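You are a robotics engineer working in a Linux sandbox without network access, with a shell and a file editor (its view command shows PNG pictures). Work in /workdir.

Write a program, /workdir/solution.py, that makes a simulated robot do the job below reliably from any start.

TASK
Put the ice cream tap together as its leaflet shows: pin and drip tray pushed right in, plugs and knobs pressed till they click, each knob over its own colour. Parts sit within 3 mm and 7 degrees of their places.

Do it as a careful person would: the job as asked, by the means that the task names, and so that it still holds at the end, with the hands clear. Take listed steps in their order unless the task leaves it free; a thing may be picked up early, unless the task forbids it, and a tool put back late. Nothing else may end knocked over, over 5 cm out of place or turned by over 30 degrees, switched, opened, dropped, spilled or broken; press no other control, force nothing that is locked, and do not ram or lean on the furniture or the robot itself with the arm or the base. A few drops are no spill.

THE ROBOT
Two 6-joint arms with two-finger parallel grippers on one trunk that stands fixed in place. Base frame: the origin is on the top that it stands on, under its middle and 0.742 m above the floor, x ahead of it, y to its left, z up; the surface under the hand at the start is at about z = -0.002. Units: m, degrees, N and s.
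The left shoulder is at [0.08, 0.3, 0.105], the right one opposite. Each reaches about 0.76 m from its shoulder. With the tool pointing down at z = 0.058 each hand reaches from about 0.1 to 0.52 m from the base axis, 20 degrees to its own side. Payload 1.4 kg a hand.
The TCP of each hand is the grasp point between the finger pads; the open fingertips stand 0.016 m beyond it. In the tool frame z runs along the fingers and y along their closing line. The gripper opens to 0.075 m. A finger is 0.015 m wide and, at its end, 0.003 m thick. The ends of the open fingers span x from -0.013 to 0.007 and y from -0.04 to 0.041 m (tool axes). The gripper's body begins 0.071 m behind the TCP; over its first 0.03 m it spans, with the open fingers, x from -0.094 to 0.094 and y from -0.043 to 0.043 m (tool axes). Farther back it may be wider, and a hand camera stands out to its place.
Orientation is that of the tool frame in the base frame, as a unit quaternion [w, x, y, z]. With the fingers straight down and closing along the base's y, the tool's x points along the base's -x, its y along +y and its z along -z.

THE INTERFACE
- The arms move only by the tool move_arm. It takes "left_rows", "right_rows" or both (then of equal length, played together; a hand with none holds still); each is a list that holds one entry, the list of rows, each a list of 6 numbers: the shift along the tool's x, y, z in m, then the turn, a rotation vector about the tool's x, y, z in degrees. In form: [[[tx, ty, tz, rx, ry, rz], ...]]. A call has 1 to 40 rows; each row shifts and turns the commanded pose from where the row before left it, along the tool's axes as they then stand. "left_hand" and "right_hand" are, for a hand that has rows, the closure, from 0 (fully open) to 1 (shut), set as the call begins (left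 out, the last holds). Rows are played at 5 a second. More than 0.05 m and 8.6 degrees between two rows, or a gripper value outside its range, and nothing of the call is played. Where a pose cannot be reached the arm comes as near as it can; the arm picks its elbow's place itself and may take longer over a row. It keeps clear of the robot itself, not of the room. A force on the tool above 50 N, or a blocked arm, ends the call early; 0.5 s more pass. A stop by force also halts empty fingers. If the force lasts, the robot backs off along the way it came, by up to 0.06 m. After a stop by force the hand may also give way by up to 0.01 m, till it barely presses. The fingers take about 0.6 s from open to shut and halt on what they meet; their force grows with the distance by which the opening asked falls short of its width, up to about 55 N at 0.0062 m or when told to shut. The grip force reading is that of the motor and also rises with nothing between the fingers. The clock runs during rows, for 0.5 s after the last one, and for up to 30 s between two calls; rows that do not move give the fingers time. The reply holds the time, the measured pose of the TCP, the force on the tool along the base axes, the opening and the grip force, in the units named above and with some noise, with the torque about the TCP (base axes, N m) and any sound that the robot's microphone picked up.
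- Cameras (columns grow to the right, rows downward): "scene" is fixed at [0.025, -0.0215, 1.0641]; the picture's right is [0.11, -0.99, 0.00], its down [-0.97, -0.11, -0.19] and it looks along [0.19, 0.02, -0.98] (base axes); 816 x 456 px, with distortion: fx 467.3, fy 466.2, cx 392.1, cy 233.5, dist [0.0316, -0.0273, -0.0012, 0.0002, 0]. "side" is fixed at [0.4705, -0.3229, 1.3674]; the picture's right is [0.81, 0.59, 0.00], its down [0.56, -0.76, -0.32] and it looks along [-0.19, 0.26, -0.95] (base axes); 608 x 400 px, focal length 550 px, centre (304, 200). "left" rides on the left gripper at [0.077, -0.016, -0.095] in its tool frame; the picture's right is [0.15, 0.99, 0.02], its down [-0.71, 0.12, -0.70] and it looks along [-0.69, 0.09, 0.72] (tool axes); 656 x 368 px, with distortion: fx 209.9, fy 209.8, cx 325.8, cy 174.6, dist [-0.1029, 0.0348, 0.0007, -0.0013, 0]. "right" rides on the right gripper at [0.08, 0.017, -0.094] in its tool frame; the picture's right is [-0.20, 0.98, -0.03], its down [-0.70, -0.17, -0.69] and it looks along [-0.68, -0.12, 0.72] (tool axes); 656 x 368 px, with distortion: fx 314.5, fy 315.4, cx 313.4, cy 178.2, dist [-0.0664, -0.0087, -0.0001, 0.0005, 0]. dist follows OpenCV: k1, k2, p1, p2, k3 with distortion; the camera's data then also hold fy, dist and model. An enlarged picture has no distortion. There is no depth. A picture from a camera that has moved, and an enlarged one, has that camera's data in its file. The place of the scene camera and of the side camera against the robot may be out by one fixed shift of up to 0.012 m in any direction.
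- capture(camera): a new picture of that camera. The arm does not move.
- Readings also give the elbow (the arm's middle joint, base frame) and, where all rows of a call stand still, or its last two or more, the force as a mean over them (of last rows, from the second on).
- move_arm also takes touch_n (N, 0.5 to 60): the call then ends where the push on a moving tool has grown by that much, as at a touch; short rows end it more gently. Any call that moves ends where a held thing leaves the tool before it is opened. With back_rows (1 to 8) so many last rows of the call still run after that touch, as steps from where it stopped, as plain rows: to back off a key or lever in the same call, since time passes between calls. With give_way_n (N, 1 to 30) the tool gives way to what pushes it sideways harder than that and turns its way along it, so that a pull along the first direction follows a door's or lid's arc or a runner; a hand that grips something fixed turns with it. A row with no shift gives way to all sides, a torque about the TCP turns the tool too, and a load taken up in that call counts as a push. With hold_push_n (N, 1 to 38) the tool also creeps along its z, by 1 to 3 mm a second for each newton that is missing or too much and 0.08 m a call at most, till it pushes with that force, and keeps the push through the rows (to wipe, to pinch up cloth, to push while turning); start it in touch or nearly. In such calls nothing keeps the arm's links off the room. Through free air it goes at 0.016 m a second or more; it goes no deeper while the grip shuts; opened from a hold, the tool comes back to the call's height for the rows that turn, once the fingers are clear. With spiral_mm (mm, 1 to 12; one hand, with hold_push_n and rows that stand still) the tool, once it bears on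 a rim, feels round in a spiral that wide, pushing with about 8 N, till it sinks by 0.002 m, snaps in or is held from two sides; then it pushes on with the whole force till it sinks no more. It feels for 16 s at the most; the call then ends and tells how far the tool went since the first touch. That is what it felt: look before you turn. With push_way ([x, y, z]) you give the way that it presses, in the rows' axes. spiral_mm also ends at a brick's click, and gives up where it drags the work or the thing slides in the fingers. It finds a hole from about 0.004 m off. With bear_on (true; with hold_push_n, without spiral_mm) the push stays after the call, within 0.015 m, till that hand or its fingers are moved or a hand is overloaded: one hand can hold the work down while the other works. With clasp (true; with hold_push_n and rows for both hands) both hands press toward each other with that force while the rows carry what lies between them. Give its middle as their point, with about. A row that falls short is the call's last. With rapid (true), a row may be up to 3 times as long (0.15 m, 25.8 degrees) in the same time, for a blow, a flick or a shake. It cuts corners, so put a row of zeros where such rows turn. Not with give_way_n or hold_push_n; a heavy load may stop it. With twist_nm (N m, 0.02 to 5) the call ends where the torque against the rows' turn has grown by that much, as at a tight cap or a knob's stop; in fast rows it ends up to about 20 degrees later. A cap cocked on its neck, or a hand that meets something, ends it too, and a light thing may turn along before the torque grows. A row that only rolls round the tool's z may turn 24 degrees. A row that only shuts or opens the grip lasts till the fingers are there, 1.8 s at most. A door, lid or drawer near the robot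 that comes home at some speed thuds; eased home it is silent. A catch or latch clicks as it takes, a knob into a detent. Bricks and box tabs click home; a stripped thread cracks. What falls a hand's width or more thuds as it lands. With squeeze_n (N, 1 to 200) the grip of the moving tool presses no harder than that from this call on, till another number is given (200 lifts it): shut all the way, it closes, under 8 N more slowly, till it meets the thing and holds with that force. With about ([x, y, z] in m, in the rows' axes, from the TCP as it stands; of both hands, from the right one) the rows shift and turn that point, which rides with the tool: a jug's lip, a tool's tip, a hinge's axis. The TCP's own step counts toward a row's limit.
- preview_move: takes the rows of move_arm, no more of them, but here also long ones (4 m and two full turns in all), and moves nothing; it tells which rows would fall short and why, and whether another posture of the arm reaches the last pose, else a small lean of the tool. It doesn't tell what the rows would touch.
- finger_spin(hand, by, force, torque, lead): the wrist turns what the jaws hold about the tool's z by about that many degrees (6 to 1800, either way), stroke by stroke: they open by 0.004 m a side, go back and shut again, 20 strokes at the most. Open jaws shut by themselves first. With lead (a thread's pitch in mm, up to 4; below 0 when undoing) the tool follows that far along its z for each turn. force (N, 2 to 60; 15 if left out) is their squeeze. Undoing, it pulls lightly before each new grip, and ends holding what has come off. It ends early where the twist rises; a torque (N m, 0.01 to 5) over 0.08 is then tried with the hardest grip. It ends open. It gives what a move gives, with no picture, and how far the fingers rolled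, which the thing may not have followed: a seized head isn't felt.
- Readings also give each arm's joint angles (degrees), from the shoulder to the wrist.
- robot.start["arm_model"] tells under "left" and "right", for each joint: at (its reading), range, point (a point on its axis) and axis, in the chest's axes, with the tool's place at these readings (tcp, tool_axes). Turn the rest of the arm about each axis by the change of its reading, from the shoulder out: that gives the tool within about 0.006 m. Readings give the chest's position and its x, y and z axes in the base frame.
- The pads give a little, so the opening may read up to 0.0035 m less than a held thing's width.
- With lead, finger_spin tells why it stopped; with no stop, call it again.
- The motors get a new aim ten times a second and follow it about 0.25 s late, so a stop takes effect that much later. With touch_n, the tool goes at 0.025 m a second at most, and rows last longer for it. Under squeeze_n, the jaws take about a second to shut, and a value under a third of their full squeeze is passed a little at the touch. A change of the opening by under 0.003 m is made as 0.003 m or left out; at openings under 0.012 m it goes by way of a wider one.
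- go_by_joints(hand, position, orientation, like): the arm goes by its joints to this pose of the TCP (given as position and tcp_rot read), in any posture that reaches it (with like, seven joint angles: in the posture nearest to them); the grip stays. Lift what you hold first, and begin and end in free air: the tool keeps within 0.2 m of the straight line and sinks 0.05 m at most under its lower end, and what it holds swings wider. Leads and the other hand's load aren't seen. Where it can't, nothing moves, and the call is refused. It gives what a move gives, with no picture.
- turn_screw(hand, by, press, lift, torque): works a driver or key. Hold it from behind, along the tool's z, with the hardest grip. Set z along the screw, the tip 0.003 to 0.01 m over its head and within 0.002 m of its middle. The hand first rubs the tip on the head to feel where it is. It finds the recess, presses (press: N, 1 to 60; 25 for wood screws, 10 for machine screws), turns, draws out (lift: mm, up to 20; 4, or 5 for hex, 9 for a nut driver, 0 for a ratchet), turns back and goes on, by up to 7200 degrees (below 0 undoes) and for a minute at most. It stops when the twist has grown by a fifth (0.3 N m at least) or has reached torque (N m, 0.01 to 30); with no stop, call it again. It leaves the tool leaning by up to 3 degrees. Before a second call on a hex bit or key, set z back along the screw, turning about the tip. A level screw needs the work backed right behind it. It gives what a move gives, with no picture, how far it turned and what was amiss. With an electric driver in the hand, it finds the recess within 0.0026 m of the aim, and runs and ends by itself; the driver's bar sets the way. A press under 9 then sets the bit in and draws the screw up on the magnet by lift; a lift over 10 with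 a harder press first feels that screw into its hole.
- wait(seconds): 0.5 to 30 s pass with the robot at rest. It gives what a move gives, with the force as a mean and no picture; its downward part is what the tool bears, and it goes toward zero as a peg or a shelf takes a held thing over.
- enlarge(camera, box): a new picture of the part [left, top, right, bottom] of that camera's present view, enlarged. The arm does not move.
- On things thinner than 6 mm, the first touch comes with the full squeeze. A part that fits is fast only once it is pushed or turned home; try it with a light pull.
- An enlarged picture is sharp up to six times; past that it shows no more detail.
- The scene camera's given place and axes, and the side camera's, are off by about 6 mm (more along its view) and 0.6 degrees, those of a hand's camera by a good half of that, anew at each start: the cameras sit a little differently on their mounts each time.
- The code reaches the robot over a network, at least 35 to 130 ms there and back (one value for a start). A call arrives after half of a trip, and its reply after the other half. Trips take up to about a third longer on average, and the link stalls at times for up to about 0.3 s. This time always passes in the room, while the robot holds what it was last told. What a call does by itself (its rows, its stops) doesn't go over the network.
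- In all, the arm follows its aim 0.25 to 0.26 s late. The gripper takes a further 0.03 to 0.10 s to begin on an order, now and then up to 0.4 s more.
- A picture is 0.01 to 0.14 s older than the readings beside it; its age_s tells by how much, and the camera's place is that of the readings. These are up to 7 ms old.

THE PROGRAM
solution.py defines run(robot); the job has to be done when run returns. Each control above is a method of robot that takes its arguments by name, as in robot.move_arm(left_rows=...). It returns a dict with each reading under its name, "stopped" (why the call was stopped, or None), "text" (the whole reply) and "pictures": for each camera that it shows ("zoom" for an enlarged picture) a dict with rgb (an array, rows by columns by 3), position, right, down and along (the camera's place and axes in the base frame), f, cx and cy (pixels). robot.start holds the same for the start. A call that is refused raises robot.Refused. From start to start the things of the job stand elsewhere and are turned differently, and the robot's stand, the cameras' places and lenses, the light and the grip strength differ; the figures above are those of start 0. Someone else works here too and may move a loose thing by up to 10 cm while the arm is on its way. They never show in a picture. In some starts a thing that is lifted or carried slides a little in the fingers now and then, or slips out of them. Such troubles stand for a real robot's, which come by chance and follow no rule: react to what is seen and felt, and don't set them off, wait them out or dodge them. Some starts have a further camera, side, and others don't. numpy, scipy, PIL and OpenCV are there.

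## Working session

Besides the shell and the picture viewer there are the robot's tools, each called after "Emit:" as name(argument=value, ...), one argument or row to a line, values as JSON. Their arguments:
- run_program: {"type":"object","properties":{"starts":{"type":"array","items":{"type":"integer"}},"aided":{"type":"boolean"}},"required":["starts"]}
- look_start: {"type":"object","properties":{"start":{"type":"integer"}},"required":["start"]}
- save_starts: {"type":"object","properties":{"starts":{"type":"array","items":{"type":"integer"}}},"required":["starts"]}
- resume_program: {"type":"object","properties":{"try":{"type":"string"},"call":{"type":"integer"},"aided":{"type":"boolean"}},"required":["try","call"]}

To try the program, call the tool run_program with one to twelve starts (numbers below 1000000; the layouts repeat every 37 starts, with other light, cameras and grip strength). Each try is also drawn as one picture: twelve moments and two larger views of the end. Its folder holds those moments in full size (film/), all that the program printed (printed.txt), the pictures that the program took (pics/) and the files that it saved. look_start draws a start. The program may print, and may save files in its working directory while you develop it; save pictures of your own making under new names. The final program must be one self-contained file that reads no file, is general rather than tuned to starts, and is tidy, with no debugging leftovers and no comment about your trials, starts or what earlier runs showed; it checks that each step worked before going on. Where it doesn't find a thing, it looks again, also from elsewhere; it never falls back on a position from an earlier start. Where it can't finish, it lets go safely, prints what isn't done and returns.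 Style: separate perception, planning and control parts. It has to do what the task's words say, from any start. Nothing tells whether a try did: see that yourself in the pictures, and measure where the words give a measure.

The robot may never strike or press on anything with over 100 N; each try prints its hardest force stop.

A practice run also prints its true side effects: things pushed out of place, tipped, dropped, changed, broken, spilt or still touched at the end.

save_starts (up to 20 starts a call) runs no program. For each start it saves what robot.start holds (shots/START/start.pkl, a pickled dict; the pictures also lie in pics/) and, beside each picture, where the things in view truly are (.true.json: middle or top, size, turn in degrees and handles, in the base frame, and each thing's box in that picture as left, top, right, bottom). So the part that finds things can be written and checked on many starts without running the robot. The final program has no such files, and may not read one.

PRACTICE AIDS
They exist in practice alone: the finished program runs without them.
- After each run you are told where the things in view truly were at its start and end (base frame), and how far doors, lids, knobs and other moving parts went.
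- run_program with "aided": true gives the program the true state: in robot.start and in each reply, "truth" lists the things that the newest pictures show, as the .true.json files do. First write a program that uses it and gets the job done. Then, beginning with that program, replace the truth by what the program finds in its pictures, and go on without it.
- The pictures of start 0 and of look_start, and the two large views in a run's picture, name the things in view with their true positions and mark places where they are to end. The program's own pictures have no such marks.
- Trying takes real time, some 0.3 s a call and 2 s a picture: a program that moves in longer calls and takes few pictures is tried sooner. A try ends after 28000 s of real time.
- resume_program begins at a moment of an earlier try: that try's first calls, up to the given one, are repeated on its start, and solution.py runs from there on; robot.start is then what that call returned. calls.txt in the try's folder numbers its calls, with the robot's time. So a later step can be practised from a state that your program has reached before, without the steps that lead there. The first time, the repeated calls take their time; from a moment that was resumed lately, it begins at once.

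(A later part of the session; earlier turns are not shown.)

```bash
cd /workdir; mkdir -p tmp; cat > tmp/a.py <<'EOF'
import pickle,json,numpy as np,cv2
from PIL import Image
ims=[]
for s in range(20):
    d=pickle.load(open(f'shots/{s}/start.pkl','rb'))
    p=d['pictures']
    print(s,list(p), p['scene']['position'],p['scene']['along'],p['scene']['right'],p['scene']['f'],p['scene']['rgb'].shape, 'side' in p and (p['side']['position'],p['side']['f']), p['left']['f'],p['right']['f'],p['left']['rgb'].shape,p['right']['rgb'].shape)
    ims.append(cv2.resize(p['scene']['rgb'],(816,456)))
for k in range(0,20,4):
    Image.fromarray(np.vstack([np.hstack(ims[k:k+2]),np.hstack(ims[k+2:k+4])])).save(f'tmp/ov{k//4}.png')
for s in range(20):
    th={}
    import glob
    for f in glob.glob(f'shots/{s}/pics/*.true.json'):
        for t in json.load(open(f))['things']:
            th[(t['name'],tuple(t['centre']))]=t
    print('--',s)
    for k in sorted(th):
        t=th[k]
        if s<4 or 0: print('  ',t['name'],t['centre'],t['size'],t['yaw'],t['tilt'],t['foot_top_z'])
    print('   ',' '.join(f"{t['name'].split()[-1][:3]}({t['centre'][0]:.2f},{t['centre'][1]:.2f},{t['tilt']})" for k,t in sorted(th.items())))
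EOF
python3 tmp/a.py
```

```text
0 ['scene', 'right', 'left', 'side'] [ 0.025  -0.0215  1.0641] [ 0.1933  0.0215 -0.9809] [ 0.1105 -0.9939  0.    ] 467.3 (456, 816, 3) (array([ 0.4705, -0.3229,  1.3674]), 549.5) 209.9 314.5 (368, 656, 3) (368, 656, 3)
1 ['scene', 'right', 'left', 'side'] [ 0.143  -0.4765  0.8667] [ 0.1113  0.5574 -0.8227] [ 0.9806 -0.1959  0.    ] 569.0 (456, 816, 3) (array([ 0.5675, -0.1315,  1.35  ]), 549.5) 208.3 197.5 (368, 656, 3) (368, 656, 3)
2 ['scene', 'right', 'left', 'side'] [ 0.0437 -0.499   0.8579] [ 0.1612  0.5735 -0.8032] [ 0.9627 -0.2707  0.    ] 595.6 (456, 816, 3) (array([-0.131 ,  0.096 ,  1.3528]), 549.5) 188.7 204.0 (368, 656, 3) (368, 656, 3)
3 ['scene', 'right', 'left', 'side'] [-0.2667 -0.6484  1.1323] [ 0.4445  0.4587 -0.7694] [ 0.7181 -0.6959  0.    ] 617.0 (456, 816, 3) (array([0.3006, 0.1485, 1.0438]), 417.8) 190.6 179.5 (368, 656, 3) (368, 656, 3)
4 ['scene', 'right', 'left', 'side'] [-0.358   0.8146  0.7782] [ 0.5683 -0.6362 -0.5218] [-0.7458 -0.6662  0.    ] 648.4 (456, 816, 3) (array([ 0.1301, -0.0132,  1.0233]), 549.5) 172.1 186.2 (368, 656, 3) (368, 656, 3)
5 ['scene', 'right', 'left', 'side'] [ 0.0555 -0.7274  1.0661] [ 0.2163  0.6001 -0.7702] [ 0.9407 -0.3391  0.    ] 617.0 (456, 816, 3) (array([0.1268, 0.0292, 0.9715]), 434.8) 193.4 216.3 (368, 656, 3) (368, 656, 3)
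6 ['scene', 'right', 'left', 'side'] [ 0.1199 -0.4524  0.8599] [ 0.2109  0.4584 -0.8633] [ 0.9084 -0.418   0.    ] 514.8 (456, 816, 3) (array([0.0832, 0.2005, 0.9481]), 477.6) 188.8 220.0 (368, 656, 3) (368, 656, 3)
7 ['scene', 'right', 'left', 'side'] [-0.1733  0.4194  0.805 ] [ 0.454  -0.5886 -0.6689] [-0.7919 -0.6107  0.    ] 629.4 (456, 816, 3) (array([-0.0416, -0.3515,  1.3721]), 549.5) 212.8 205.3 (368, 656, 3) (368, 656, 3)
8 ['scene', 'right', 'left', 'side'] [ 0.1281 -0.6113  0.79  ] [ 0.1243  0.675  -0.7273] [ 0.9835 -0.1811  0.    ] 589.6 (456, 816, 3) (array([ 0.0359, -0.0312,  1.0477]), 549.5) 159.4 223.9 (368, 656, 3) (368, 656, 3)
9 ['scene', 'right', 'left', 'side'] [-0.2952 -0.8427  0.8063] [ 0.4826  0.7016 -0.5242] [ 0.8239 -0.5668  0.    ] 617.0 (456, 816, 3) (array([ 0.0133, -0.1868,  0.9694]), 492.0) 292.8 203.3 (368, 656, 3) (368, 656, 3)
10 ['scene', 'right', 'left', 'side'] [-0.4002 -0.645   1.4582] [ 0.4337  0.3691 -0.822 ] [ 0.6482 -0.7615  0.    ] 623.1 (456, 816, 3) (array([0.0262, 0.1055, 0.972 ]), 547.0) 196.6 179.6 (368, 656, 3) (368, 656, 3)
11 ['scene', 'right', 'left', 'side'] [ 0.1667 -0.6896  1.1124] [ 0.1556  0.5496 -0.8208] [ 0.9622 -0.2724  0.    ] 610.9 (456, 816, 3) (array([ 0.1528, -0.0184,  0.982 ]), 549.5) 180.4 200.8 (368, 656, 3) (368, 656, 3)
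12 ['scene', 'right', 'left', 'side'] [ 0.5859 -0.4747  0.906 ] [-0.2651  0.4576 -0.8487] [0.8653 0.5013 0.    ] 459.8 (456, 816, 3) (array([ 0.0844, -0.0111,  1.0564]), 450.8) 201.5 194.9 (368, 656, 3) (368, 656, 3)
13 ['scene', 'right', 'left', 'side'] [-0.1632 -0.4226  0.8499] [ 0.4331  0.4509 -0.7804] [ 0.7212 -0.6927  0.    ] 635.7 (456, 816, 3) (array([0.0608, 0.2747, 1.01  ]), 549.5) 173.7 177.8 (368, 656, 3) (368, 656, 3)
14 ['scene', 'right', 'left', 'side'] [-0.2095  0.4133  0.77  ] [ 0.4727 -0.5646 -0.6766] [-0.7667 -0.642   0.    ] 543.2 (456, 816, 3) (array([ 0.0777, -0.0145,  1.0609]), 401.9) 201.0 309.6 (368, 656, 3) (368, 656, 3)
15 ['scene', 'right', 'left', 'side'] [-0.7711  1.1957  1.4972] [ 0.4881 -0.5779 -0.654 ] [-0.764  -0.6452  0.    ] 623.1 (456, 816, 3) (array([ 0.1187, -0.0464,  0.9945]), 475.8) 199.0 177.3 (368, 656, 3) (368, 656, 3)
16 ['scene', 'right', 'left', 'side'] [ 0.4494 -0.4599  0.819 ] [-0.2847  0.502  -0.8167] [0.8699 0.4933 0.    ] 580.5 (456, 816, 3) (array([0.0377, 0.0132, 0.9885]), 516.3) 249.0 192.7 (368, 656, 3) (368, 656, 3)
17 ['scene', 'right', 'left', 'side'] [-0.2813  0.4552  0.6655] [ 0.5942 -0.5968 -0.5392] [-0.7087 -0.7055  0.    ] 623.1 (456, 816, 3) (array([-0.0699, -0.3578,  1.316 ]), 549.5) 184.2 206.5 (368, 656, 3) (368, 656, 3)
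18 ['scene', 'right', 'left', 'side'] [-0.1744 -0.904   0.9447] [ 0.2947  0.7225 -0.6254] [ 0.9259 -0.3777  0.    ] 623.1 (456, 816, 3) (array([-0.218 , -0.0456,  1.3516]), 549.5) 182.5 183.7 (368, 656, 3) (368, 656, 3)
19 ['scene', 'right', 'left', 'side'] [-0.3251  0.6196  1.0656] [ 0.5167 -0.5643 -0.6439] [-0.7376 -0.6753  0.    ] 617.0 (456, 816, 3) (array([-0.147 , -0.3187,  1.4342]), 549.5) 202.7 182.7 (368, 656, 3) (368, 656, 3)
-- 0
   bleed plug [0.197, -0.158, 0.017] [0.022, 0.022, 0.038] 73.0 0 [-0.002, 0.037]
   bleed plug [0.37, 0.171, 0.008] [0.022, 0.022, 0.038] -67.0 83 [-0.005, 0.022]
   draw lever [0.126, -0.024, 0.03] [0.02, 0.038, 0.063] -4.0 0 [-0.002, 0.061]
   draw lever [0.191, 0.241, 0.03] [0.02, 0.038, 0.063] 77.0 0 [-0.002, 0.061]
   draw lever [0.505, -0.099, 0.03] [0.02, 0.038, 0.063] -20.0 0 [-0.002, 0.061]
   draw valve [0.157, 0.192, 0.041] [0.026, 0.026, 0.085] -23.0 0 [-0.002, 0.083]
   draw valve [0.331, -0.132, 0.041] [0.026, 0.026, 0.085] 38.0 0 [-0.002, 0.083]
   draw valve [0.434, 0.16, 0.041] [0.026, 0.026, 0.085] 148.0 0 [-0.002, 0.083]
   drip tray [0.228, 0.001, 0.008] [0.158, 0.067, 0.02] -73.0 0 [-0.002, 0.018]
   lever knob [0.248, 0.164, 0.011] [0.025, 0.025, 0.033] 163.0 90 [-0.002, 0.023]
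   lever knob [0.286, 0.232, 0.011] [0.025, 0.025, 0.033] 29.0 90 [-0.002, 0.023]
   lever knob [0.44, 0.299, 0.015] [0.025, 0.025, 0.033] 136.0 0 [-0.002, 0.032]
   pivot pin [0.385, -0.19, 0.005] [0.171, 0.018, 0.018] -172.0 3 [-0.008, 0.018]
   pump roller [0.301, -0.432, 0.055] [0.019, 0.019, 0.023] 138.0 0 [0.044, 0.067]
   spindle nut [0.287, 0.335, 0.009] [0.029, 0.029, 0.021] 130.0 0 [-0.002, 0.019]
   sump filter [0.356, 0.428, 0.026] [0.051, 0.051, 0.055] 149.0 0 [-0.002, 0.054]
    plu(0.20,-0.16,0) plu(0.37,0.17,83) lev(0.13,-0.02,0) lev(0.19,0.24,0) lev(0.51,-0.10,0) val(0.16,0.19,0) val(0.33,-0.13,0) val(0.43,0.16,0) tra(0.23,0.00,0) kno(0.25,0.16,90) kno(0.29,0.23,90) kno(0.44,0.30,0) pin(0.39,-0.19,3) rol(0.30,-0.43,0) nut(0.29,0.34,0) fil(0.36,0.43,0)
-- 1
   bleed plug [0.24, 0.286, 0.003] [0.022, 0.022, 0.039] -87.0 83 [-0.011, 0.016]
   bleed plug [0.24, 0.357, 0.003] [0.022, 0.022, 0.039] 159.0 83 [-0.011, 0.016]
   draw lever [0.319, 0.325, 0.025] [0.02, 0.039, 0.064] 22.0 0 [-0.008, 0.057]
   draw lever [0.347, -0.235, 0.025] [0.02, 0.039, 0.064] -171.0 0 [-0.008, 0.057]
   draw lever [0.401, -0.09, 0.025] [0.02, 0.039, 0.064] -33.0 0 [-0.008, 0.057]
   draw valve [0.162, 0.124, 0.036] [0.026, 0.026, 0.086] -24.0 0 [-0.008, 0.079]
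   draw valve [0.181, 0.241, 0.036] [0.026, 0.026, 0.086] -163.0 0 [-0.008, 0.079]
   draw valve [0.547, 0.313, 0.036] [0.026, 0.026, 0.086] -54.0 0 [-0.008, 0.079]
   drip tray [0.216, 0.014, 0.002] [0.16, 0.068, 0.02] -81.0 0 [-0.008, 0.012]
   lever knob [0.369, 0.21, 0.009] [0.025, 0.025, 0.034] 121.0 0 [-0.008, 0.027]
   lever knob [0.389, 0.274, 0.005] [0.025, 0.025, 0.034] -154.0 90 [-0.008, 0.017]
   lever knob [0.45, 0.237, 0.005] [0.025, 0.025, 0.034] 28.0 90 [-0.008, 0.017]
   pivot pin [0.399, -0.146, -0.001] [0.174, 0.019, 0.019] -161.0 3 [-0.014, 0.012]
   sump filter [0.432, 0.382, 0.021] [0.049, 0.049, 0.058] 118.0 0 [-0.008, 0.05]
   thumb nut [0.336, -0.343, 0.093] [0.025, 0.025, 0.019] -107.0 0 [0.084, 0.103]
   worn roller [0.314, -0.377, 0.049] [0.019, 0.019, 0.023] 73.0 0 [0.038, 0.06]
    plu(0.24,0.29,83) plu(0.24,0.36,83) lev(0.32,0.33,0) lev(0.35,-0.23,0) lev(0.40,-0.09,0) val(0.16,0.12,0) val(0.18,0.24,0) val(0.55,0.31,0) tra(0.22,0.01,0) kno(0.37,0.21,0) kno(0.39,0.27,90) kno(0.45,0.24,90) pin(0.40,-0.15,3) fil(0.43,0.38,0) nut(0.34,-0.34,0) rol(0.31,-0.38,0)
-- 2
   bleed plug [0.155, 0.244, 0.001] [0.022, 0.022, 0.039] 155.0 83 [-0.012, 0.014]
   bleed plug [0.237, 0.256, 0.001] [0.022, 0.022, 0.039] 37.0 83 [-0.012, 0.014]
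   draw lever [0.13, -0.167, 0.023] [0.02, 0.038, 0.064] 35.0 0 [-0.009, 0.054]
   draw lever [0.366, -0.194, 0.023] [0.02, 0.038, 0.064] -79.0 0 [-0.009, 0.054]
   draw lever [0.471, 0.059, 0.023] [0.02, 0.038, 0.064] -56.0 0 [-0.009, 0.054]
   draw valve [0.161, 0.088, 0.033] [0.026, 0.026, 0.085] 163.0 0 [-0.009, 0.076]
   draw valve [0.399, 0.167, 0.033] [0.026, 0.026, 0.085] 121.0 0 [-0.009, 0.076]
   draw valve [0.425, -0.192, 0.033] [0.026, 0.026, 0.085] 36.0 0 [-0.009, 0.076]
   drip tray [0.146, -0.024, 0.001] [0.159, 0.068, 0.02] 177.0 0 [-0.009, 0.011]
   lever knob [0.195, 0.165, 0.003] [0.025, 0.025, 0.034] -149.0 90 [-0.009, 0.016]
   lever knob [0.342, 0.148, 0.003] [0.025, 0.025, 0.034] 159.0 90 [-0.009, 0.016]
   lever knob [0.369, 0.206, 0.003] [0.025, 0.025, 0.034] -123.0 90 [-0.009, 0.016]
   pivot pin [0.365, -0.243, -0.003] [0.173, 0.018, 0.018] -179.0 3 [-0.016, 0.01]
   rinse jet [0.415, 0.411, 0.0] [0.016, 0.016, 0.018] 146.0 0 [-0.009, 0.009]
   spindle nut [0.332, 0.284, 0.0] [0.026, 0.026, 0.019] 62.0 0 [-0.009, 0.01]
   sump filter [0.399, 0.311, 0.021] [0.051, 0.051, 0.06] 89.0 0 [-0.009, 0.05]
    plu(0.15,0.24,83) plu(0.24,0.26,83) lev(0.13,-0.17,0) lev(0.37,-0.19,0) lev(0.47,0.06,0) val(0.16,0.09,0) val(0.40,0.17,0) val(0.42,-0.19,0) tra(0.15,-0.02,0) kno(0.20,0.17,90) kno(0.34,0.15,90) kno(0.37,0.21,90) pin(0.36,-0.24,3) jet(0.41,0.41,0) nut(0.33,0.28,0) fil(0.40,0.31,0)
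-- 3
   bleed plug [0.399, 0.21, 0.005] [0.022, 0.022, 0.039] 81.0 83 [-0.008, 0.019]
   bleed plug [0.542, 0.154, 0.005] [0.022, 0.022, 0.039] 120.0 83 [-0.008, 0.019]
   draw lever [0.15, 0.18, 0.027] [0.02, 0.039, 0.064] 158.0 0 [-0.005, 0.059]
   draw lever [0.314, 0.131, 0.027] [0.02, 0.039, 0.064] 6.0 0 [-0.005, 0.059]
   draw lever [0.421, -0.222, 0.027] [0.02, 0.039, 0.064] 83.0 0 [-0.005, 0.059]
   draw valve [0.18, -0.22, 0.038] [0.026, 0.026, 0.086] 115.0 0 [-0.005, 0.081]
   draw valve [0.277, -0.379, 0.038] [0.026, 0.026, 0.086] 42.0 0 [-0.005, 0.081]
   draw valve [0.323, 0.231, 0.038] [0.026, 0.026, 0.086] 118.0 0 [-0.005, 0.081]
   drip tray [0.169, -0.023, 0.005] [0.161, 0.068, 0.02] 81.0 0 [-0.005, 0.015]
   lever knob [0.358, 0.123, 0.008] [0.025, 0.025, 0.034] -44.0 90 [-0.005, 0.02]
   lever knob [0.44, 0.054, 0.012] [0.025, 0.025, 0.034] 56.0 0 [-0.005, 0.029]
   lever knob [0.509, 0.111, 0.008] [0.025, 0.025, 0.034] 129.0 90 [-0.005, 0.02]
   pivot pin [0.359, -0.286, 0.002] [0.175, 0.019, 0.019] 160.0 3 [-0.011, 0.015]
   rinse jet [0.396, 0.337, 0.004] [0.016, 0.016, 0.018] 116.0 0 [-0.005, 0.013]
   spindle nut [0.4, 0.287, 0.005] [0.027, 0.027, 0.019] 134.0 0 [-0.005, 0.014]
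   sump filter [0.483, 0.267, 0.023] [0.051, 0.051, 0.056] 59.0 0 [-0.005, 0.051]
    plu(0.40,0.21,83) plu(0.54,0.15,83) lev(0.15,0.18,0) lev(0.31,0.13,0) lev(0.42,-0.22,0) val(0.18,-0.22,0) val(0.28,-0.38,0) val(0.32,0.23,0) tra(0.17,-0.02,0) kno(0.36,0.12,90) kno(0.44,0.05,0) kno(0.51,0.11,90) pin(0.36,-0.29,3) jet(0.40,0.34,0) nut(0.40,0.29,0) fil(0.48,0.27,0)
-- 4
    plu(0.20,0.21,83) plu(0.30,0.29,83) lev(0.25,-0.02,0) lev(0.49,-0.12,0) lev(0.50,0.34,0) val(0.23,0.05,0) val(0.38,0.16,0) val(0.51,-0.16,0) tra(0.15,0.03,0) kno(0.25,0.14,90) kno(0.44,0.27,0) kno(0.48,0.15,90) pin(0.39,-0.17,3) rol(0.33,-0.41,0) fil(0.37,0.34,0) nut(0.29,-0.36,0)
-- 5
    plu(0.24,0.16,83) plu(0.39,0.25,83) lev(0.18,0.09,0) lev(0.37,0.13,0) lev(0.46,0.20,0) val(0.27,0.06,0) val(0.42,-0.16,0) val(0.51,0.00,0) tra(0.27,-0.09,0) kno(0.28,0.12,90) kno(0.31,0.16,90) kno(0.45,0.14,90) pin(0.42,-0.24,3) rol(0.34,-0.32,0) fil(0.36,0.32,0) nut(0.39,-0.42,0)
-- 6
    plu(0.34,0.19,83) plu(0.38,0.22,83) lev(0.29,0.15,0) lev(0.39,-0.21,0) lev(0.55,-0.13,0) val(0.21,0.03,0) val(0.31,-0.20,0) val(0.32,0.08,0) tra(0.21,-0.16,0) kno(0.25,0.09,90) kno(0.43,0.14,90) kno(0.45,0.25,90) pin(0.42,-0.28,3) jet(0.37,0.38,0) nut(0.32,0.32,0) fil(0.43,0.36,0)
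-- 7
    plu(0.27,0.10,83) plu(0.40,0.20,83) lev(0.20,0.01,0) lev(0.32,0.09,0) lev(0.38,-0.38,0) val(0.13,-0.00,0) val(0.13,-0.15,0) val(0.15,-0.07,0) tra(0.25,-0.13,0) kno(0.35,0.03,90) kno(0.43,0.07,90) kno(0.45,0.12,90) pin(0.44,-0.31,2) jet(0.32,0.29,0) jet(0.36,0.33,0) fil(0.44,0.25,0)
-- 8
    plu(0.29,0.32,83) plu(0.50,0.35,83) lev(0.33,-0.26,0) lev(0.39,-0.11,0) lev(0.39,0.19,0) val(0.16,0.21,0) val(0.17,-0.17,0) val(0.23,0.17,0) tra(0.17,0.03,0) kno(0.18,0.26,90) kno(0.26,0.22,90) kno(0.33,0.25,90) pin(0.35,-0.16,3) rol(0.21,-0.32,0) fil(0.38,0.39,0) nut(0.22,-0.37,0)
-- 9
    plu(0.23,0.29,83) plu(0.38,0.15,83) lev(0.26,0.03,0) lev(0.26,-0.19,0) lev(0.52,-0.07,0) val(0.19,0.13,0) val(0.29,0.23,0) val(0.48,0.28,0) tra(0.14,-0.04,0) kno(0.25,0.19,90) kno(0.27,0.10,0) kno(0.39,0.20,90) pin(0.40,-0.21,3) rol(0.34,-0.42,0) fil(0.40,0.38,0) nut(0.32,-0.37,0)
-- 10
    plu(0.27,0.12,83) plu(0.39,0.17,83) lev(0.20,-0.18,0) lev(0.48,0.10,0) lev(0.48,-0.12,0) val(0.15,-0.13,0) val(0.35,0.12,0) val(0.62,0.21,0) tra(0.23,-0.06,0) kno(0.16,0.01,90) kno(0.48,0.03,90) kno(0.48,0.17,90) pin(0.33,-0.29,3) jet(0.41,0.33,0) nut(0.35,0.31,0) fil(0.44,0.26,0)
-- 11
    plu(0.21,0.26,83) plu(0.43,0.27,83) lev(0.27,-0.26,0) lev(0.38,0.20,0) lev(0.47,-0.18,0) val(0.31,0.08,0) val(0.41,-0.19,0) val(0.45,0.15,0) tra(0.17,-0.01,0) kno(0.29,0.15,90) kno(0.34,0.15,90) kno(0.40,0.13,90) pin(0.42,-0.24,3) rol(0.29,-0.30,0) nut(0.33,0.32,0) fil(0.41,0.38,0)
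-- 12
    plu(0.29,0.18,83) plu(0.48,0.25,83) lev(0.32,0.09,0) lev(0.37,-0.39,0) lev(0.44,-0.21,0) val(0.31,0.23,0) val(0.50,-0.19,0) val(0.51,-0.10,0) tra(0.19,-0.04,0) kno(0.20,0.10,90) kno(0.38,0.17,90) kno(0.43,0.09,90) pin(0.42,-0.28,2) jet(0.34,0.36,0) jet(0.43,0.37,0) fil(0.41,0.29,0)
-- 13
    plu(0.29,0.20,83) plu(0.37,0.21,83) lev(0.10,-0.15,0) lev(0.47,0.07,0) lev(0.54,0.12,0) val(0.11,-0.02,0) val(0.17,0.06,0) val(0.23,-0.22,0) tra(0.22,-0.06,0) kno(0.25,0.12,90) kno(0.37,0.11,90) kno(0.48,0.11,90) pin(0.31,-0.30,3) jet(0.40,0.34,0) jet(0.44,0.28,0) nut(0.36,0.30,0)
-- 14
    plu(0.25,0.12,83) plu(0.29,0.03,83) lev(0.13,0.15,0) lev(0.38,0.02,0) lev(0.43,0.02,0) val(0.25,0.02,0) val(0.29,-0.42,0) val(0.38,-0.31,0) tra(0.21,-0.13,0) kno(0.14,-0.03,90) kno(0.38,0.10,90) kno(0.45,0.11,90) pin(0.42,-0.36,3) arm(0.31,0.34,0) jet(0.31,0.25,0) jet(0.33,0.28,0)
-- 15
    plu(0.29,0.27,83) plu(0.38,0.28,83) lev(0.08,-0.17,0) lev(0.20,0.31,0) lev(0.31,-0.30,0) val(0.20,0.14,0) val(0.35,0.12,0) val(0.47,-0.11,0) tra(0.21,-0.13,0) kno(0.20,0.07,90) kno(0.37,0.17,90) kno(0.44,0.12,90) pin(0.35,-0.23,3) jet(0.45,0.39,0) nut(0.33,0.33,0) fil(0.48,0.31,0)
-- 16
    plu(0.35,0.26,83) plu(0.42,0.26,83) lev(0.16,-0.23,0) lev(0.16,0.13,0) lev(0.38,0.10,0) val(0.23,0.08,0) val(0.27,-0.21,0) val(0.28,0.21,0) tra(0.15,-0.10,0) kno(0.25,0.15,0) kno(0.29,0.16,90) kno(0.38,0.16,90) pin(0.30,-0.25,3) jet(0.39,0.41,0) nut(0.35,0.34,0) fil(0.48,0.35,0)
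-- 17
    plu(0.22,0.10,83) plu(0.53,0.16,83) lev(0.21,-0.33,0) lev(0.40,0.04,0) lev(0.46,0.01,0) val(0.18,0.01,0) val(0.25,-0.12,0) val(0.49,-0.31,0) tra(0.11,-0.12,0) tap(0.36,-0.12,0) kno(0.33,0.05,90) kno(0.36,0.10,90) kno(0.44,0.09,90) pin(0.36,-0.32,3) jet(0.33,0.32,0) fil(0.42,0.27,0)
-- 18
    plu(0.38,0.19,83) plu(0.46,0.30,83) lev(0.15,0.22,0) lev(0.38,0.15,0) lev(0.48,-0.04,0) val(0.14,0.07,0) val(0.20,0.08,0) val(0.39,-0.16,0) tra(0.23,-0.04,0) kno(0.23,0.16,90) kno(0.30,0.16,90) kno(0.46,0.13,90) pin(0.38,-0.22,3) rol(0.30,-0.34,0) nut(0.27,0.29,0) fil(0.43,0.38,0)
-- 19
    plu(0.29,-0.10,83) plu(0.49,-0.11,83) lev(0.25,-0.48,0) lev(0.38,-0.18,0) lev(0.53,-0.49,0) val(0.35,-0.22,0) val(0.41,-0.49,0) val(0.52,-0.23,0) tra(0.28,-0.34,0) sum(0.32,0.33,0) tap(0.43,-0.35,0) lea(0.57,0.35,0) kno(0.24,-0.14,90) kno(0.40,-0.10,90) kno(0.48,-0.16,90) pin(0.47,-0.55,3)
```

View /workdir/tmp/ov0.png

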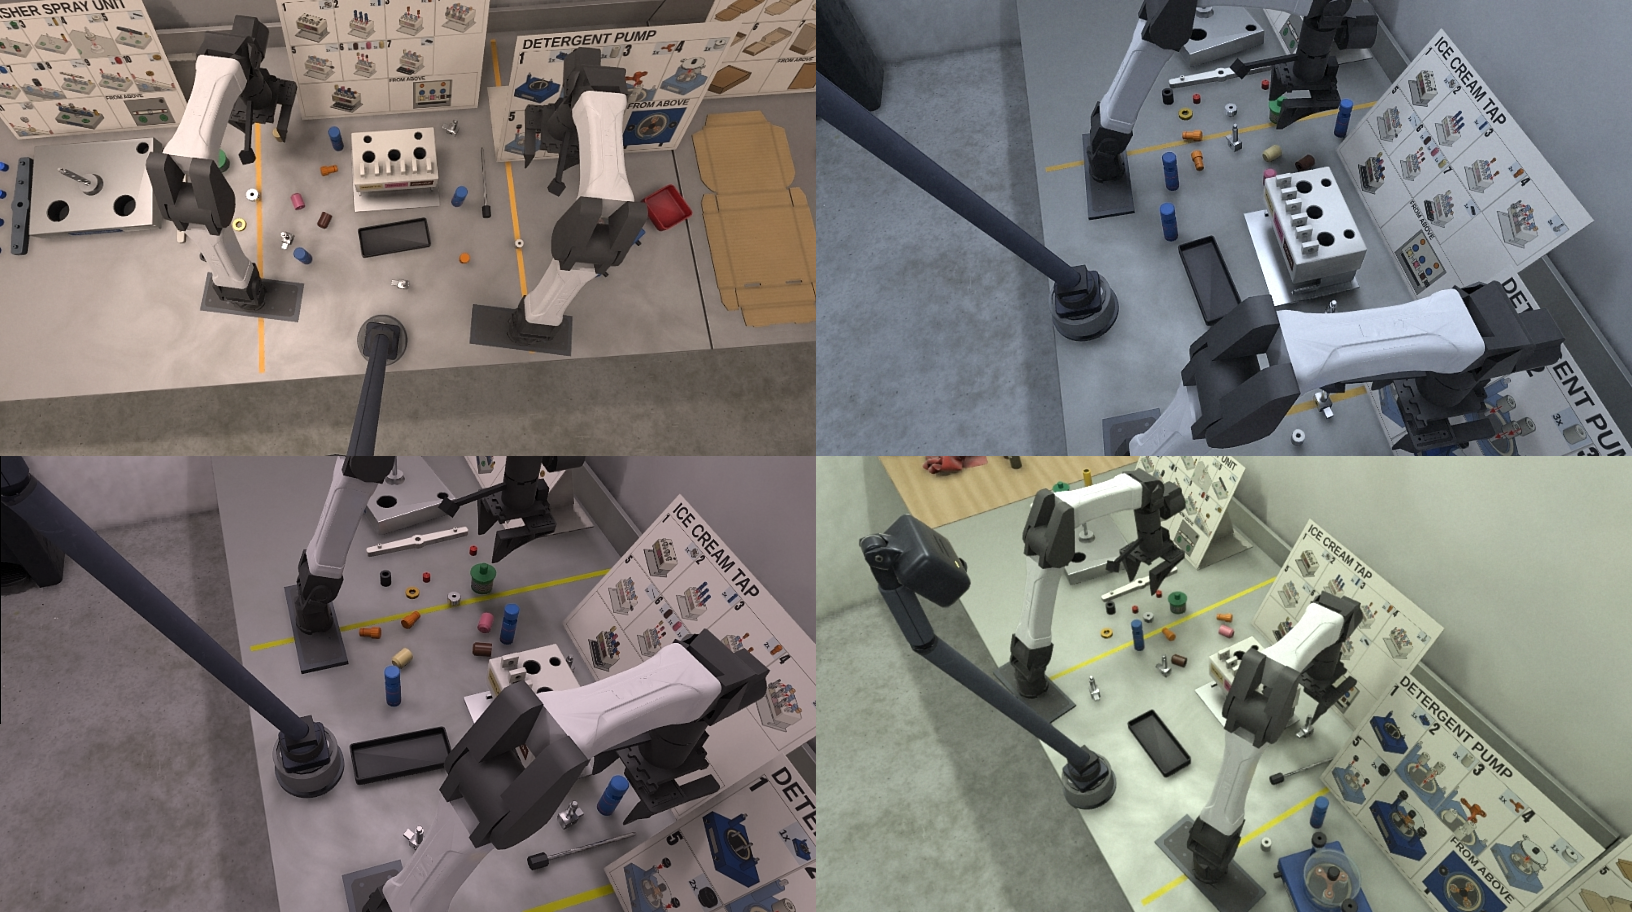

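View /workdir/tmp/ov1.png

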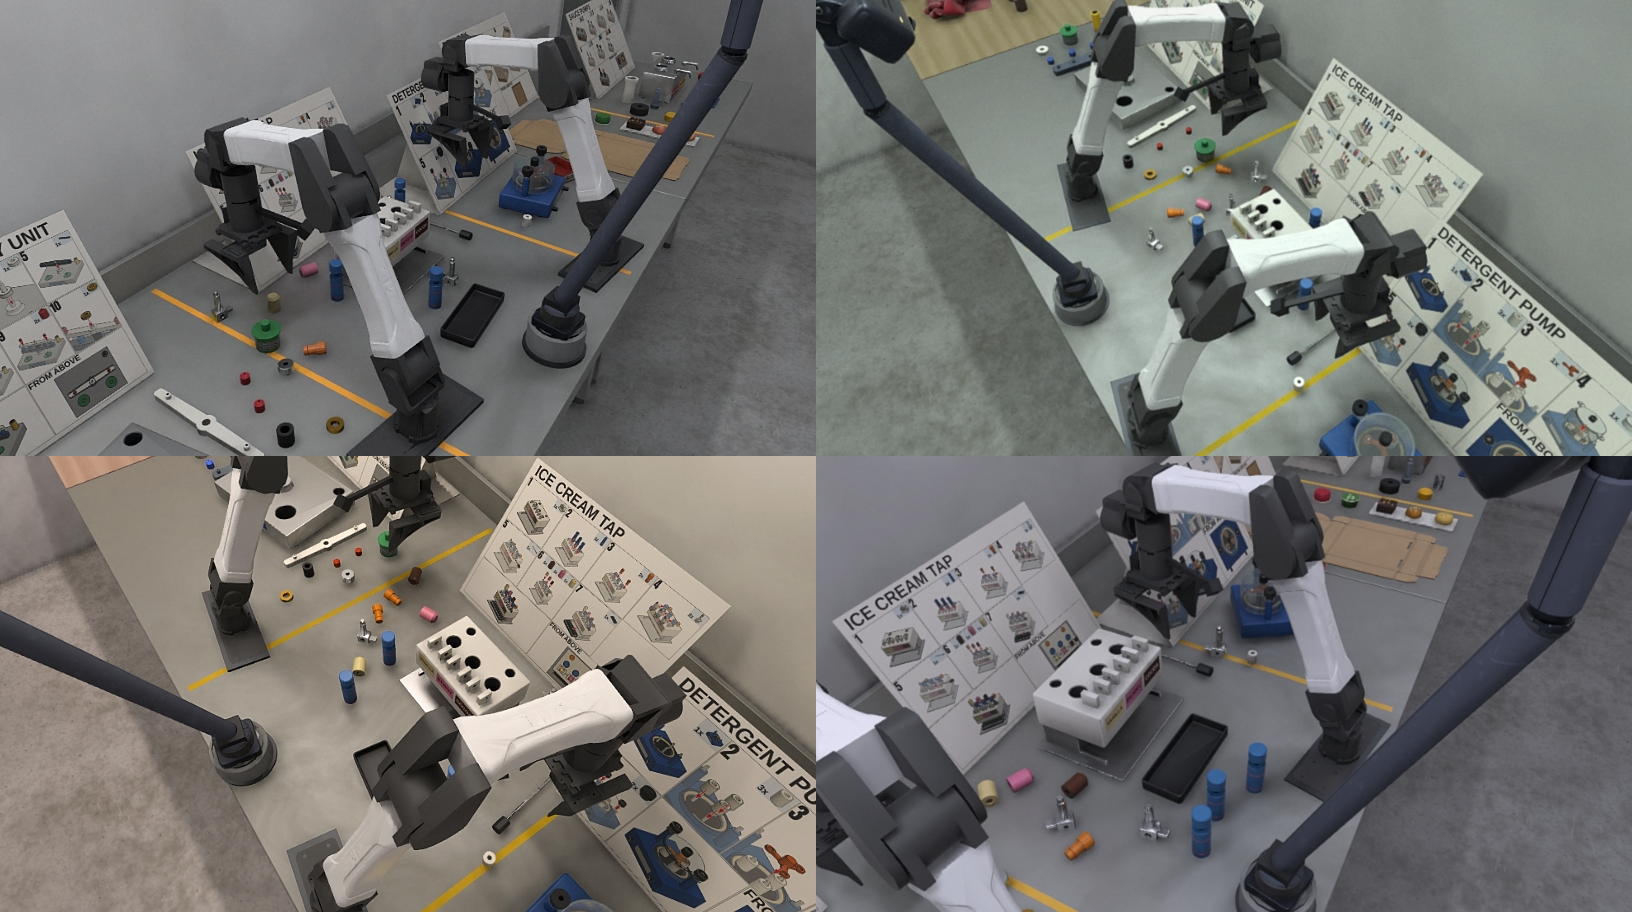

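View /workdir/tmp/ov4.png

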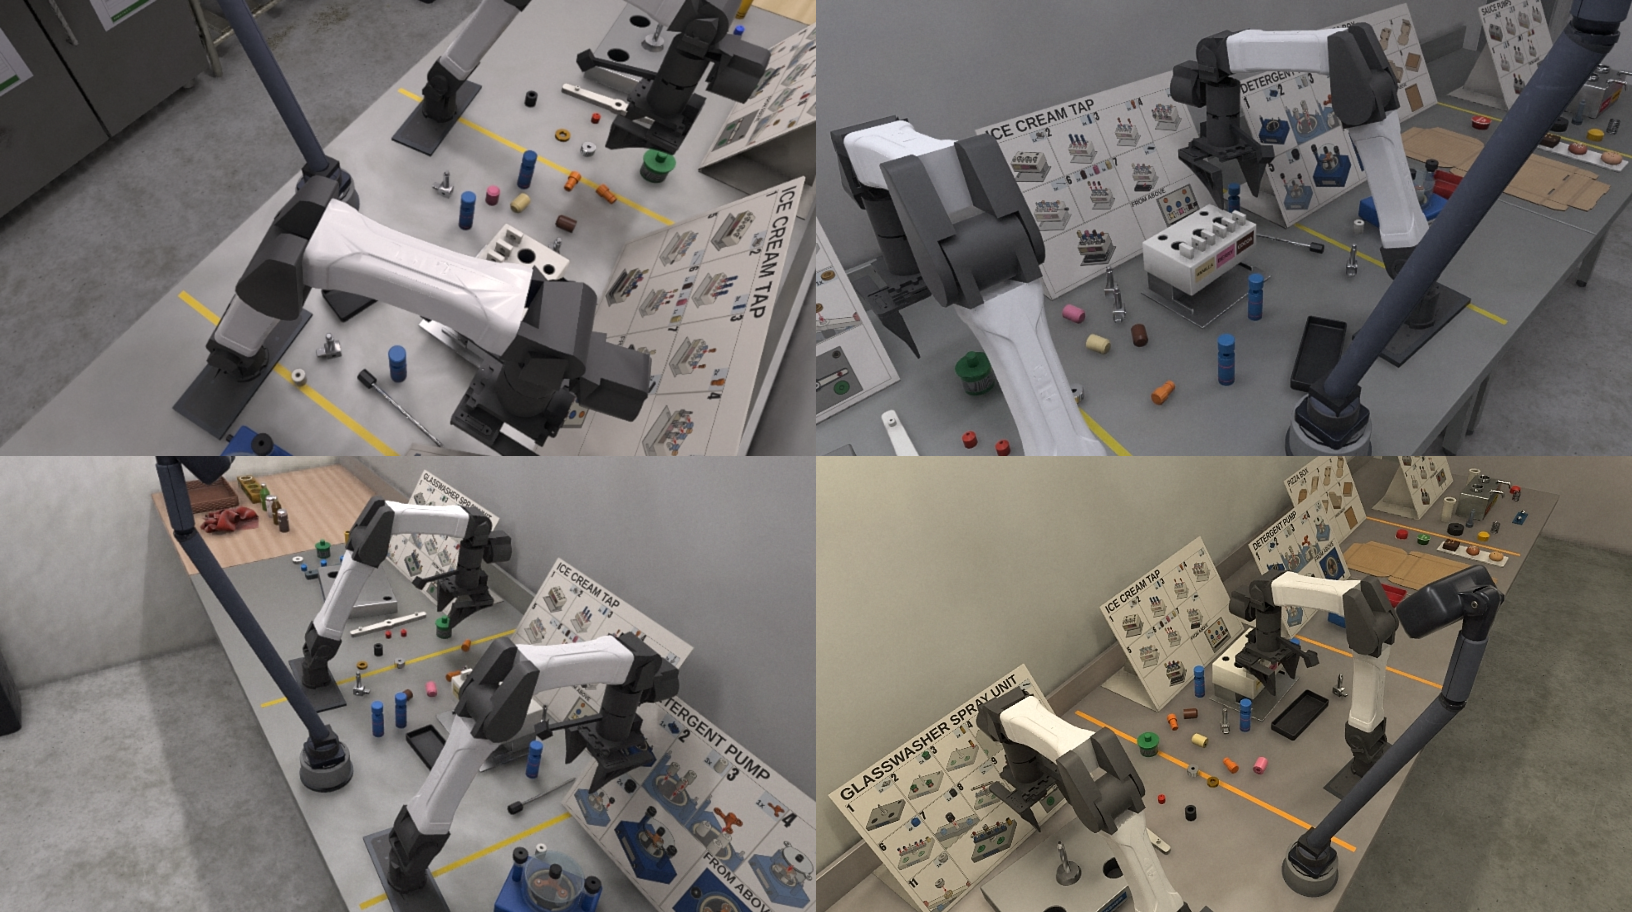

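```bash
cd /workdir; python3 - <<'EOF'
import json,glob
for s in (17,19):
    for f in glob.glob(f'shots/{s}/pics/*.true.json'):
        d=json.load(open(f))
        print(f,len(d['things']),[k for k in d])
        for t in d['things']:
            if 'tap' in t['name'] or 'lea' in t['name'] or 'sump'==t['name'].split()[-1]: print(t)
EOF
pip list 2>/dev/null | head -40; free -g; which gcc g++ cc
cat > solution.py <<'EOF'
import numpy as np, time, os, sys
def run(robot):
    print(os.getcwd(), os.cpu_count(), sys.version, [a for a in dir(robot) if not a.startswith('_')])
    def m(**k):
        t=time.time(); r=robot.move_arm(**k); print(k if len(str(k))<150 else str(k)[:150],'real',round(time.time()-t,2),list(r['pictures']))
        print('   ',r['t'],r['left_position'],r['left_tcp_rot'],r['left_force'],r['left_joint angles'],r['stopped'])
        return r
    r=m(left_rows=[[[0,0,0,0,0,0]]]); print(r['text']); print(list(r))
    r=robot.preview_move(left_rows=[[[0,0,-0.3,0,0,0]]]); print(r['text'], list(r))
    r=robot.preview_move(left_rows=[[[0,0,0,0,0,0]]]); print(r['text'])
    m(left_rows=[[[0,0,0,0,0,0]]])
    m(left_rows=[[[0.02,0,0,0,0,0]]*2])
    m(left_rows=[[[0,0,0,0,0,0]]])
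    m(left_rows=[[[0,0,0,0,0,0]]*10])
    r=robot.preview_move(left_rows=[[[0,0,0,0,0,0]]]); print(r['text'])
    for i in range(8): m(left_rows=[[[0,0.001,0,0,0,0]]])
    for i in range(8): m(left_rows=[[[0,-0.001,0,0,0,0]]])
    for i in range(8): m(left_rows=[[[0,0,-0.001,0,0,0]]])
    for i in range(8): m(left_rows=[[[0,0,0.001,0,0,0]]])
    t=time.time(); r=robot.capture(camera='left'); print(time.time()-t,r['text'],list(r))
    t=time.time(); r=robot.enlarge(camera='left',box=[0,0,656,368]); print(time.time()-t,r['text'],list(r),{k:v for k,v in r['pictures']['zoom'].items() if k!='rgb'})
    t=time.time(); r=robot.wait(seconds=2); print(time.time()-t,r['text'])
    t=time.time(); r=robot.go_by_joints(hand='left',position=[0.35,0.25,0.25],orientation=[0.259,0,0.966,0]); print(time.time()-t,r['text'])
EOF
```

```text
shots/17/pics/000_side.true.json 16 ['time_s', 'things']
{'name': 'ice cream tap', 'centre': [0.36, -0.12, 0.053], 'size': [0.185, 0.143, 0.125], 'yaw': -84.0, 'tilt': 0, 'foot_top_z': [-0.009, 0.116], 'box': [267, 121, 351, 204]}
shots/17/pics/000_scene.true.json 16 ['time_s', 'things']
{'name': 'ice cream tap', 'centre': [0.36, -0.12, 0.053], 'size': [0.185, 0.143, 0.125], 'yaw': -84.0, 'tilt': 0, 'foot_top_z': [-0.009, 0.116], 'box': [325, 204, 456, 329]}
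shots/17/pics/000_right.true.json 16 ['time_s', 'things']
{'name': 'ice cream tap', 'centre': [0.36, -0.12, 0.053], 'size': [0.185, 0.143, 0.125], 'yaw': -84.0, 'tilt': 0, 'foot_top_z': [-0.009, 0.116], 'box': [290, -314, 944, 194]}
shots/17/pics/000_left.true.json 16 ['time_s', 'things']
{'name': 'ice cream tap', 'centre': [0.36, -0.12, 0.053], 'size': [0.185, 0.143, 0.125], 'yaw': -84.0, 'tilt': 0, 'foot_top_z': [-0.009, 0.116], 'box': [-362, -168, 58, 135]}
shots/19/pics/000_side.true.json 16 ['time_s', 'things']
{'name': 'glasswasher sump', 'centre': [0.318, 0.334, 0.072], 'size': [0.257, 0.198, 0.144], 'yaw': -91.0, 'tilt': 0, 'foot_top_z': [0.0, 0.143], 'box': [81, 114, 175, 205]}
{'name': 'ice cream tap', 'centre': [0.426, -0.346, 0.069], 'size': [0.204, 0.158, 0.138], 'yaw': -80.0, 'tilt': 0, 'foot_top_z': [0.0, 0.138], 'box': [326, 143, 405, 214]}
{'name': 'leaflet', 'centre': [0.567, 0.354, 0.132], 'size': [0.42, 0.193, 0.265], 'yaw': -82.0, 'tilt': 0, 'foot_top_z': [0.0, 0.265], 'box': [41, 3, 220, 121]}
shots/19/pics/000_scene.true.json 16 ['time_s', 'things']
{'name': 'glasswasher sump', 'centre': [0.318, 0.334, 0.072], 'size': [0.257, 0.198, 0.144], 'yaw': -91.0, 'tilt': 0, 'foot_top_z': [0.0, 0.143], 'box': [164, 360, 316, 459]}
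{'name': 'ice cream tap', 'centre': [0.426, -0.346, 0.069], 'size': [0.204, 0.158, 0.138], 'yaw': -80.0, 'tilt': 0, 'foot_top_z': [0.0, 0.138], 'box': [393, 171, 484, 266]}
{'name': 'leaflet', 'centre': [0.567, 0.354, 0.132], 'size': [0.42, 0.193, 0.265], 'yaw': -82.0, 'tilt': 0, 'foot_top_z': [0.0, 0.265], 'box': [11, 207, 278, 460]}
shots/19/pics/000_right.true.json 16 ['time_s', 'things']
{'name': 'glasswasher sump', 'centre': [0.318, 0.334, 0.072], 'size': [0.257, 0.198, 0.144], 'yaw': -91.0, 'tilt': 0, 'foot_top_z': [0.0, 0.143], 'box': [682, 62, 857, 154]}
{'name': 'ice cream tap', 'centre': [0.426, -0.346, 0.069], 'size': [0.204, 0.158, 0.138], 'yaw': -80.0, 'tilt': 0, 'foot_top_z': [0.0, 0.138], 'box': [208, 139, 372, 280]}
{'name': 'leaflet', 'centre': [0.567, 0.354, 0.132], 'size': [0.42, 0.193, 0.265], 'yaw': -82.0, 'tilt': 0, 'foot_top_z': [0.0, 0.265], 'box': [508, 151, 988, 566]}
shots/19/pics/000_left.true.json 16 ['time_s', 'things']
{'name': 'glasswasher sump', 'centre': [0.318, 0.334, 0.072], 'size': [0.257, 0.198, 0.144], 'yaw': -91.0, 'tilt': 0, 'foot_top_z': [0.0, 0.143], 'box': [246, -267, 1011, 201]}
{'name': 'ice cream tap', 'centre': [0.426, -0.346, 0.069], 'size': [0.204, 0.158, 0.138], 'yaw': -80.0, 'tilt': 0, 'foot_top_z': [0.0, 0.138], 'box': [-493, -129, -125, 57]}
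{'name': 'leaflet', 'centre': [0.567, 0.354, 0.132], 'size': [0.42, 0.193, 0.265], 'yaw': -82.0, 'tilt': 0, 'foot_top_z': [0.0, 0.265], 'box': [91, 158, 536, 440]}
               total        used        free      shared  buff/cache   available
Mem:               3           0           3           0           0           3
Swap:              0           0           0which: no gcc in (/usr/local/sbin:/usr/local/bin:/usr/sbin:/usr/bin:/sbin:/bin)
which: no g++ in (/usr/local/sbin:/usr/local/bin:/usr/sbin:/usr/bin:/sbin:/bin)
which: no cc in (/usr/local/sbin:/usr/local/bin:/usr/sbin:/usr/bin:/sbin:/bin)
```

Emit:
run_program(
  starts=[0],
  aided=true,
)

```text
start 0: the program ran to its end; ended at 39 s after 44 calls; force stops 0; side effects: none; picture: runs/003_start0/film.png
truly, at the start (base frame, m): draw valve middle [0.157, 0.192, 0.041], turned -23.0 degrees; draw lever middle [0.191, 0.241, 0.03], turned 77.0 degrees; draw valve middle [0.434, 0.16, 0.041], turned 148.0 degrees; draw lever middle [0.126, -0.024, 0.03], turned -4.0 degrees; draw valve middle [0.331, -0.132, 0.041], turned 38.0 degrees; draw lever middle [0.505, -0.099, 0.03], turned -20.0 degrees; pivot pin middle [0.385, -0.19, 0.005], turned -172.0 degrees; drip tray middle [0.228, 0.001, 0.008], turned -73.0 degrees; lever knob middle [0.44, 0.299, 0.015], turned 136.0 degrees; lever knob middle [0.286, 0.232, 0.011], turned 29.0 degrees; lever knob middle [0.248, 0.164, 0.011], turned 163.0 degrees; bleed plug middle [0.197, -0.158, 0.017], turned 73.0 degrees; bleed plug middle [0.37, 0.171, 0.008], turned -67.0 degrees; spindle nut middle [0.287, 0.335, 0.009], turned 130.0 degrees; sump filter middle [0.356, 0.428, 0.026], turned 149.0 degrees; pump roller middle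 [0.301, -0.432, 0.055], turned 138.0 degrees
truly, at the end (base frame, m): draw valve middle [0.157, 0.192, 0.041], turned -23.0 degrees; draw lever middle [0.191, 0.241, 0.03], turned 77.0 degrees; draw valve middle [0.434, 0.16, 0.041], turned 148.0 degrees; draw lever middle [0.126, -0.024, 0.03], turned -4.0 degrees; draw valve middle [0.331, -0.132, 0.041], turned 38.0 degrees; draw lever middle [0.505, -0.099, 0.03], turned -20.0 degrees; pivot pin middle [0.385, -0.19, 0.005], turned -172.0 degrees; drip tray middle [0.228, 0.001, 0.008], turned -73.0 degrees; lever knob middle [0.44, 0.299, 0.015], turned 136.0 degrees; lever knob middle [0.286, 0.232, 0.011], turned 29.0 degrees; lever knob middle [0.248, 0.164, 0.011], turned 163.0 degrees; bleed plug middle [0.197, -0.158, 0.017], turned 73.0 degrees; bleed plug middle [0.37, 0.171, 0.008], turned -67.0 degrees; pump roller middle [0.301, -0.432, 0.055], turned 138.0 degrees; pump roller middle [0.246, -0.277, 0.01], turned 87.0 degrees; thumb nut middle [0.242, -0.41, 0.1], turned -42.0 degrees
0, 86.9, 78.4, 89.6, 0.3] None
{'left_rows': [[[0, 0, 0.001, 0, 0, 0]]]} real 0.41 []
    33.0 [0.3557, 0.2967, 0.1229] [-0.011, 0.001, 1.0, -0.003] [2.0, 0.2, 0.7] [0.4, 16.0, 0.0, 87.1, 78.2, 89.6, 0.3] None
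{'left_rows': [[[0, 0, 0.001, 0, 0, 0]]]} real 0.71 []
    33.9 [0.3552, 0.2965, 0.1209] [-0.011, 0.001, 1.0, -0.003] [4.1, 0.1, 1.1] [0.4, 15.9, 0.0, 87.5, 77.8, 89.6, 0.3] None
{'left_rows': [[[0, 0, 0.001, 0, 0, 0]]]} real 0.46 []
    34.7 [0.3554, 0.2965, 0.1205] [-0.01, 0.001, 1.0, -0.003] [2.1, 0.5, 1.4] [0.4, 15.9, 0.0, 87.6, 77.7, 89.6, 0.3] None
0.4900689125061035 taken ['stopped', 'text', 'taken', 'truth', 'pictures']
0.40282368659973145 0.95 times; it has an f, cx and cy of its own ['stopped', 'text', '0.95 times; it has an f, cx and cy of its own', 'truth', 'pictures'] {'position': array([0.2789, 0.2817, 0.2179]), 'right': array([-0.149 ,  0.9885, -0.0253]), 'down': array([0.7216, 0.1263, 0.6808]), 'along': array([ 0.6762,  0.0833, -0.7321]), 'f': 199.1, 'cx': 324.9, 'cy': 176.4, 'age_s': 0.031}
1.2785124778747559 t: 37.7
left_position: [0.3554, 0.2965, 0.1205]
left_tcp_rot: [-0.01, 0.001, 1.0, -0.003]
left_force: [3.7, -0.2, 1.2]
left_mean force: [2.26, 0.47, 0.97]
left_torque: [0.02, 0.03, -0.07]
left_width: 0.0749
left_finger_force: 0.0
left_joint angles: [0.4, 15.9, 0.0, 87.6, 77.7, 89.6, 0.3]
left_elbow: [0.152, 0.299, 0.359]
right_position: [0.3962, -0.2947, 0.1237]
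right_tcp_rot: [-0.01, 0.0, 1.0, 0.004]
right_force: [-0.8, -0.8, -0.1]
right_mean force: [-0.06, 0.09, -0.01]
right_torque: [-0.01, 0.0, -0.02]
right_width: 0.0749
right_finger_force: 0.0
right_joint angles: [0.6, 25.6, 0.0, 73.7, 81.9, 89.6, 0.6]
right_elbow: [0.1942, -0.2991, 0.343]
chest position: [-0.0001, 0.0, 0.105]
chest axes: [[1.0, 0.0, 0.0], [0.0, 1.0, 0.0], [0.0, 0.0, 1.0]]
0.6359577178955078 t: 38.8
left_position: [0.3506, 0.2508, 0.25]
left_tcp_rot: [0.26, 0.002, 0.966, -0.002]
left_force: [-0.6, 0.4, -3.4]
left_torque: [-0.03, -0.08, -0.05]
left_width: 0.0749
left_finger_force: 0.1
left_joint angles: [11.2, -7.0, 0.0, 84.1, 73.2, 95.3, 9.6]
left_elbow: [0.0481, 0.3019, 0.367]
right_position: [0.3962, -0.2947, 0.1237]
right_tcp_rot: [-0.01, 0.0, 1.0, 0.004]
right_force: [0.6, 0.6, 1.2]
right_torque: [-0.02, 0.0, 0.0]
right_width: 0.0749
right_finger_force: 0.1
right_joint angles: [0.6, 25.6, 0.0, 73.7, 81.9, 89.6, 0.6]
right_elbow: [0.1942, -0.2991, 0.343]
chest position: [-0.0001, 0.0, 0.105]
chest axes: [[1.0, 0.0, 0.0], [0.0, 1.0, 0.0], [0.0, 0.0, 1.0]]
```

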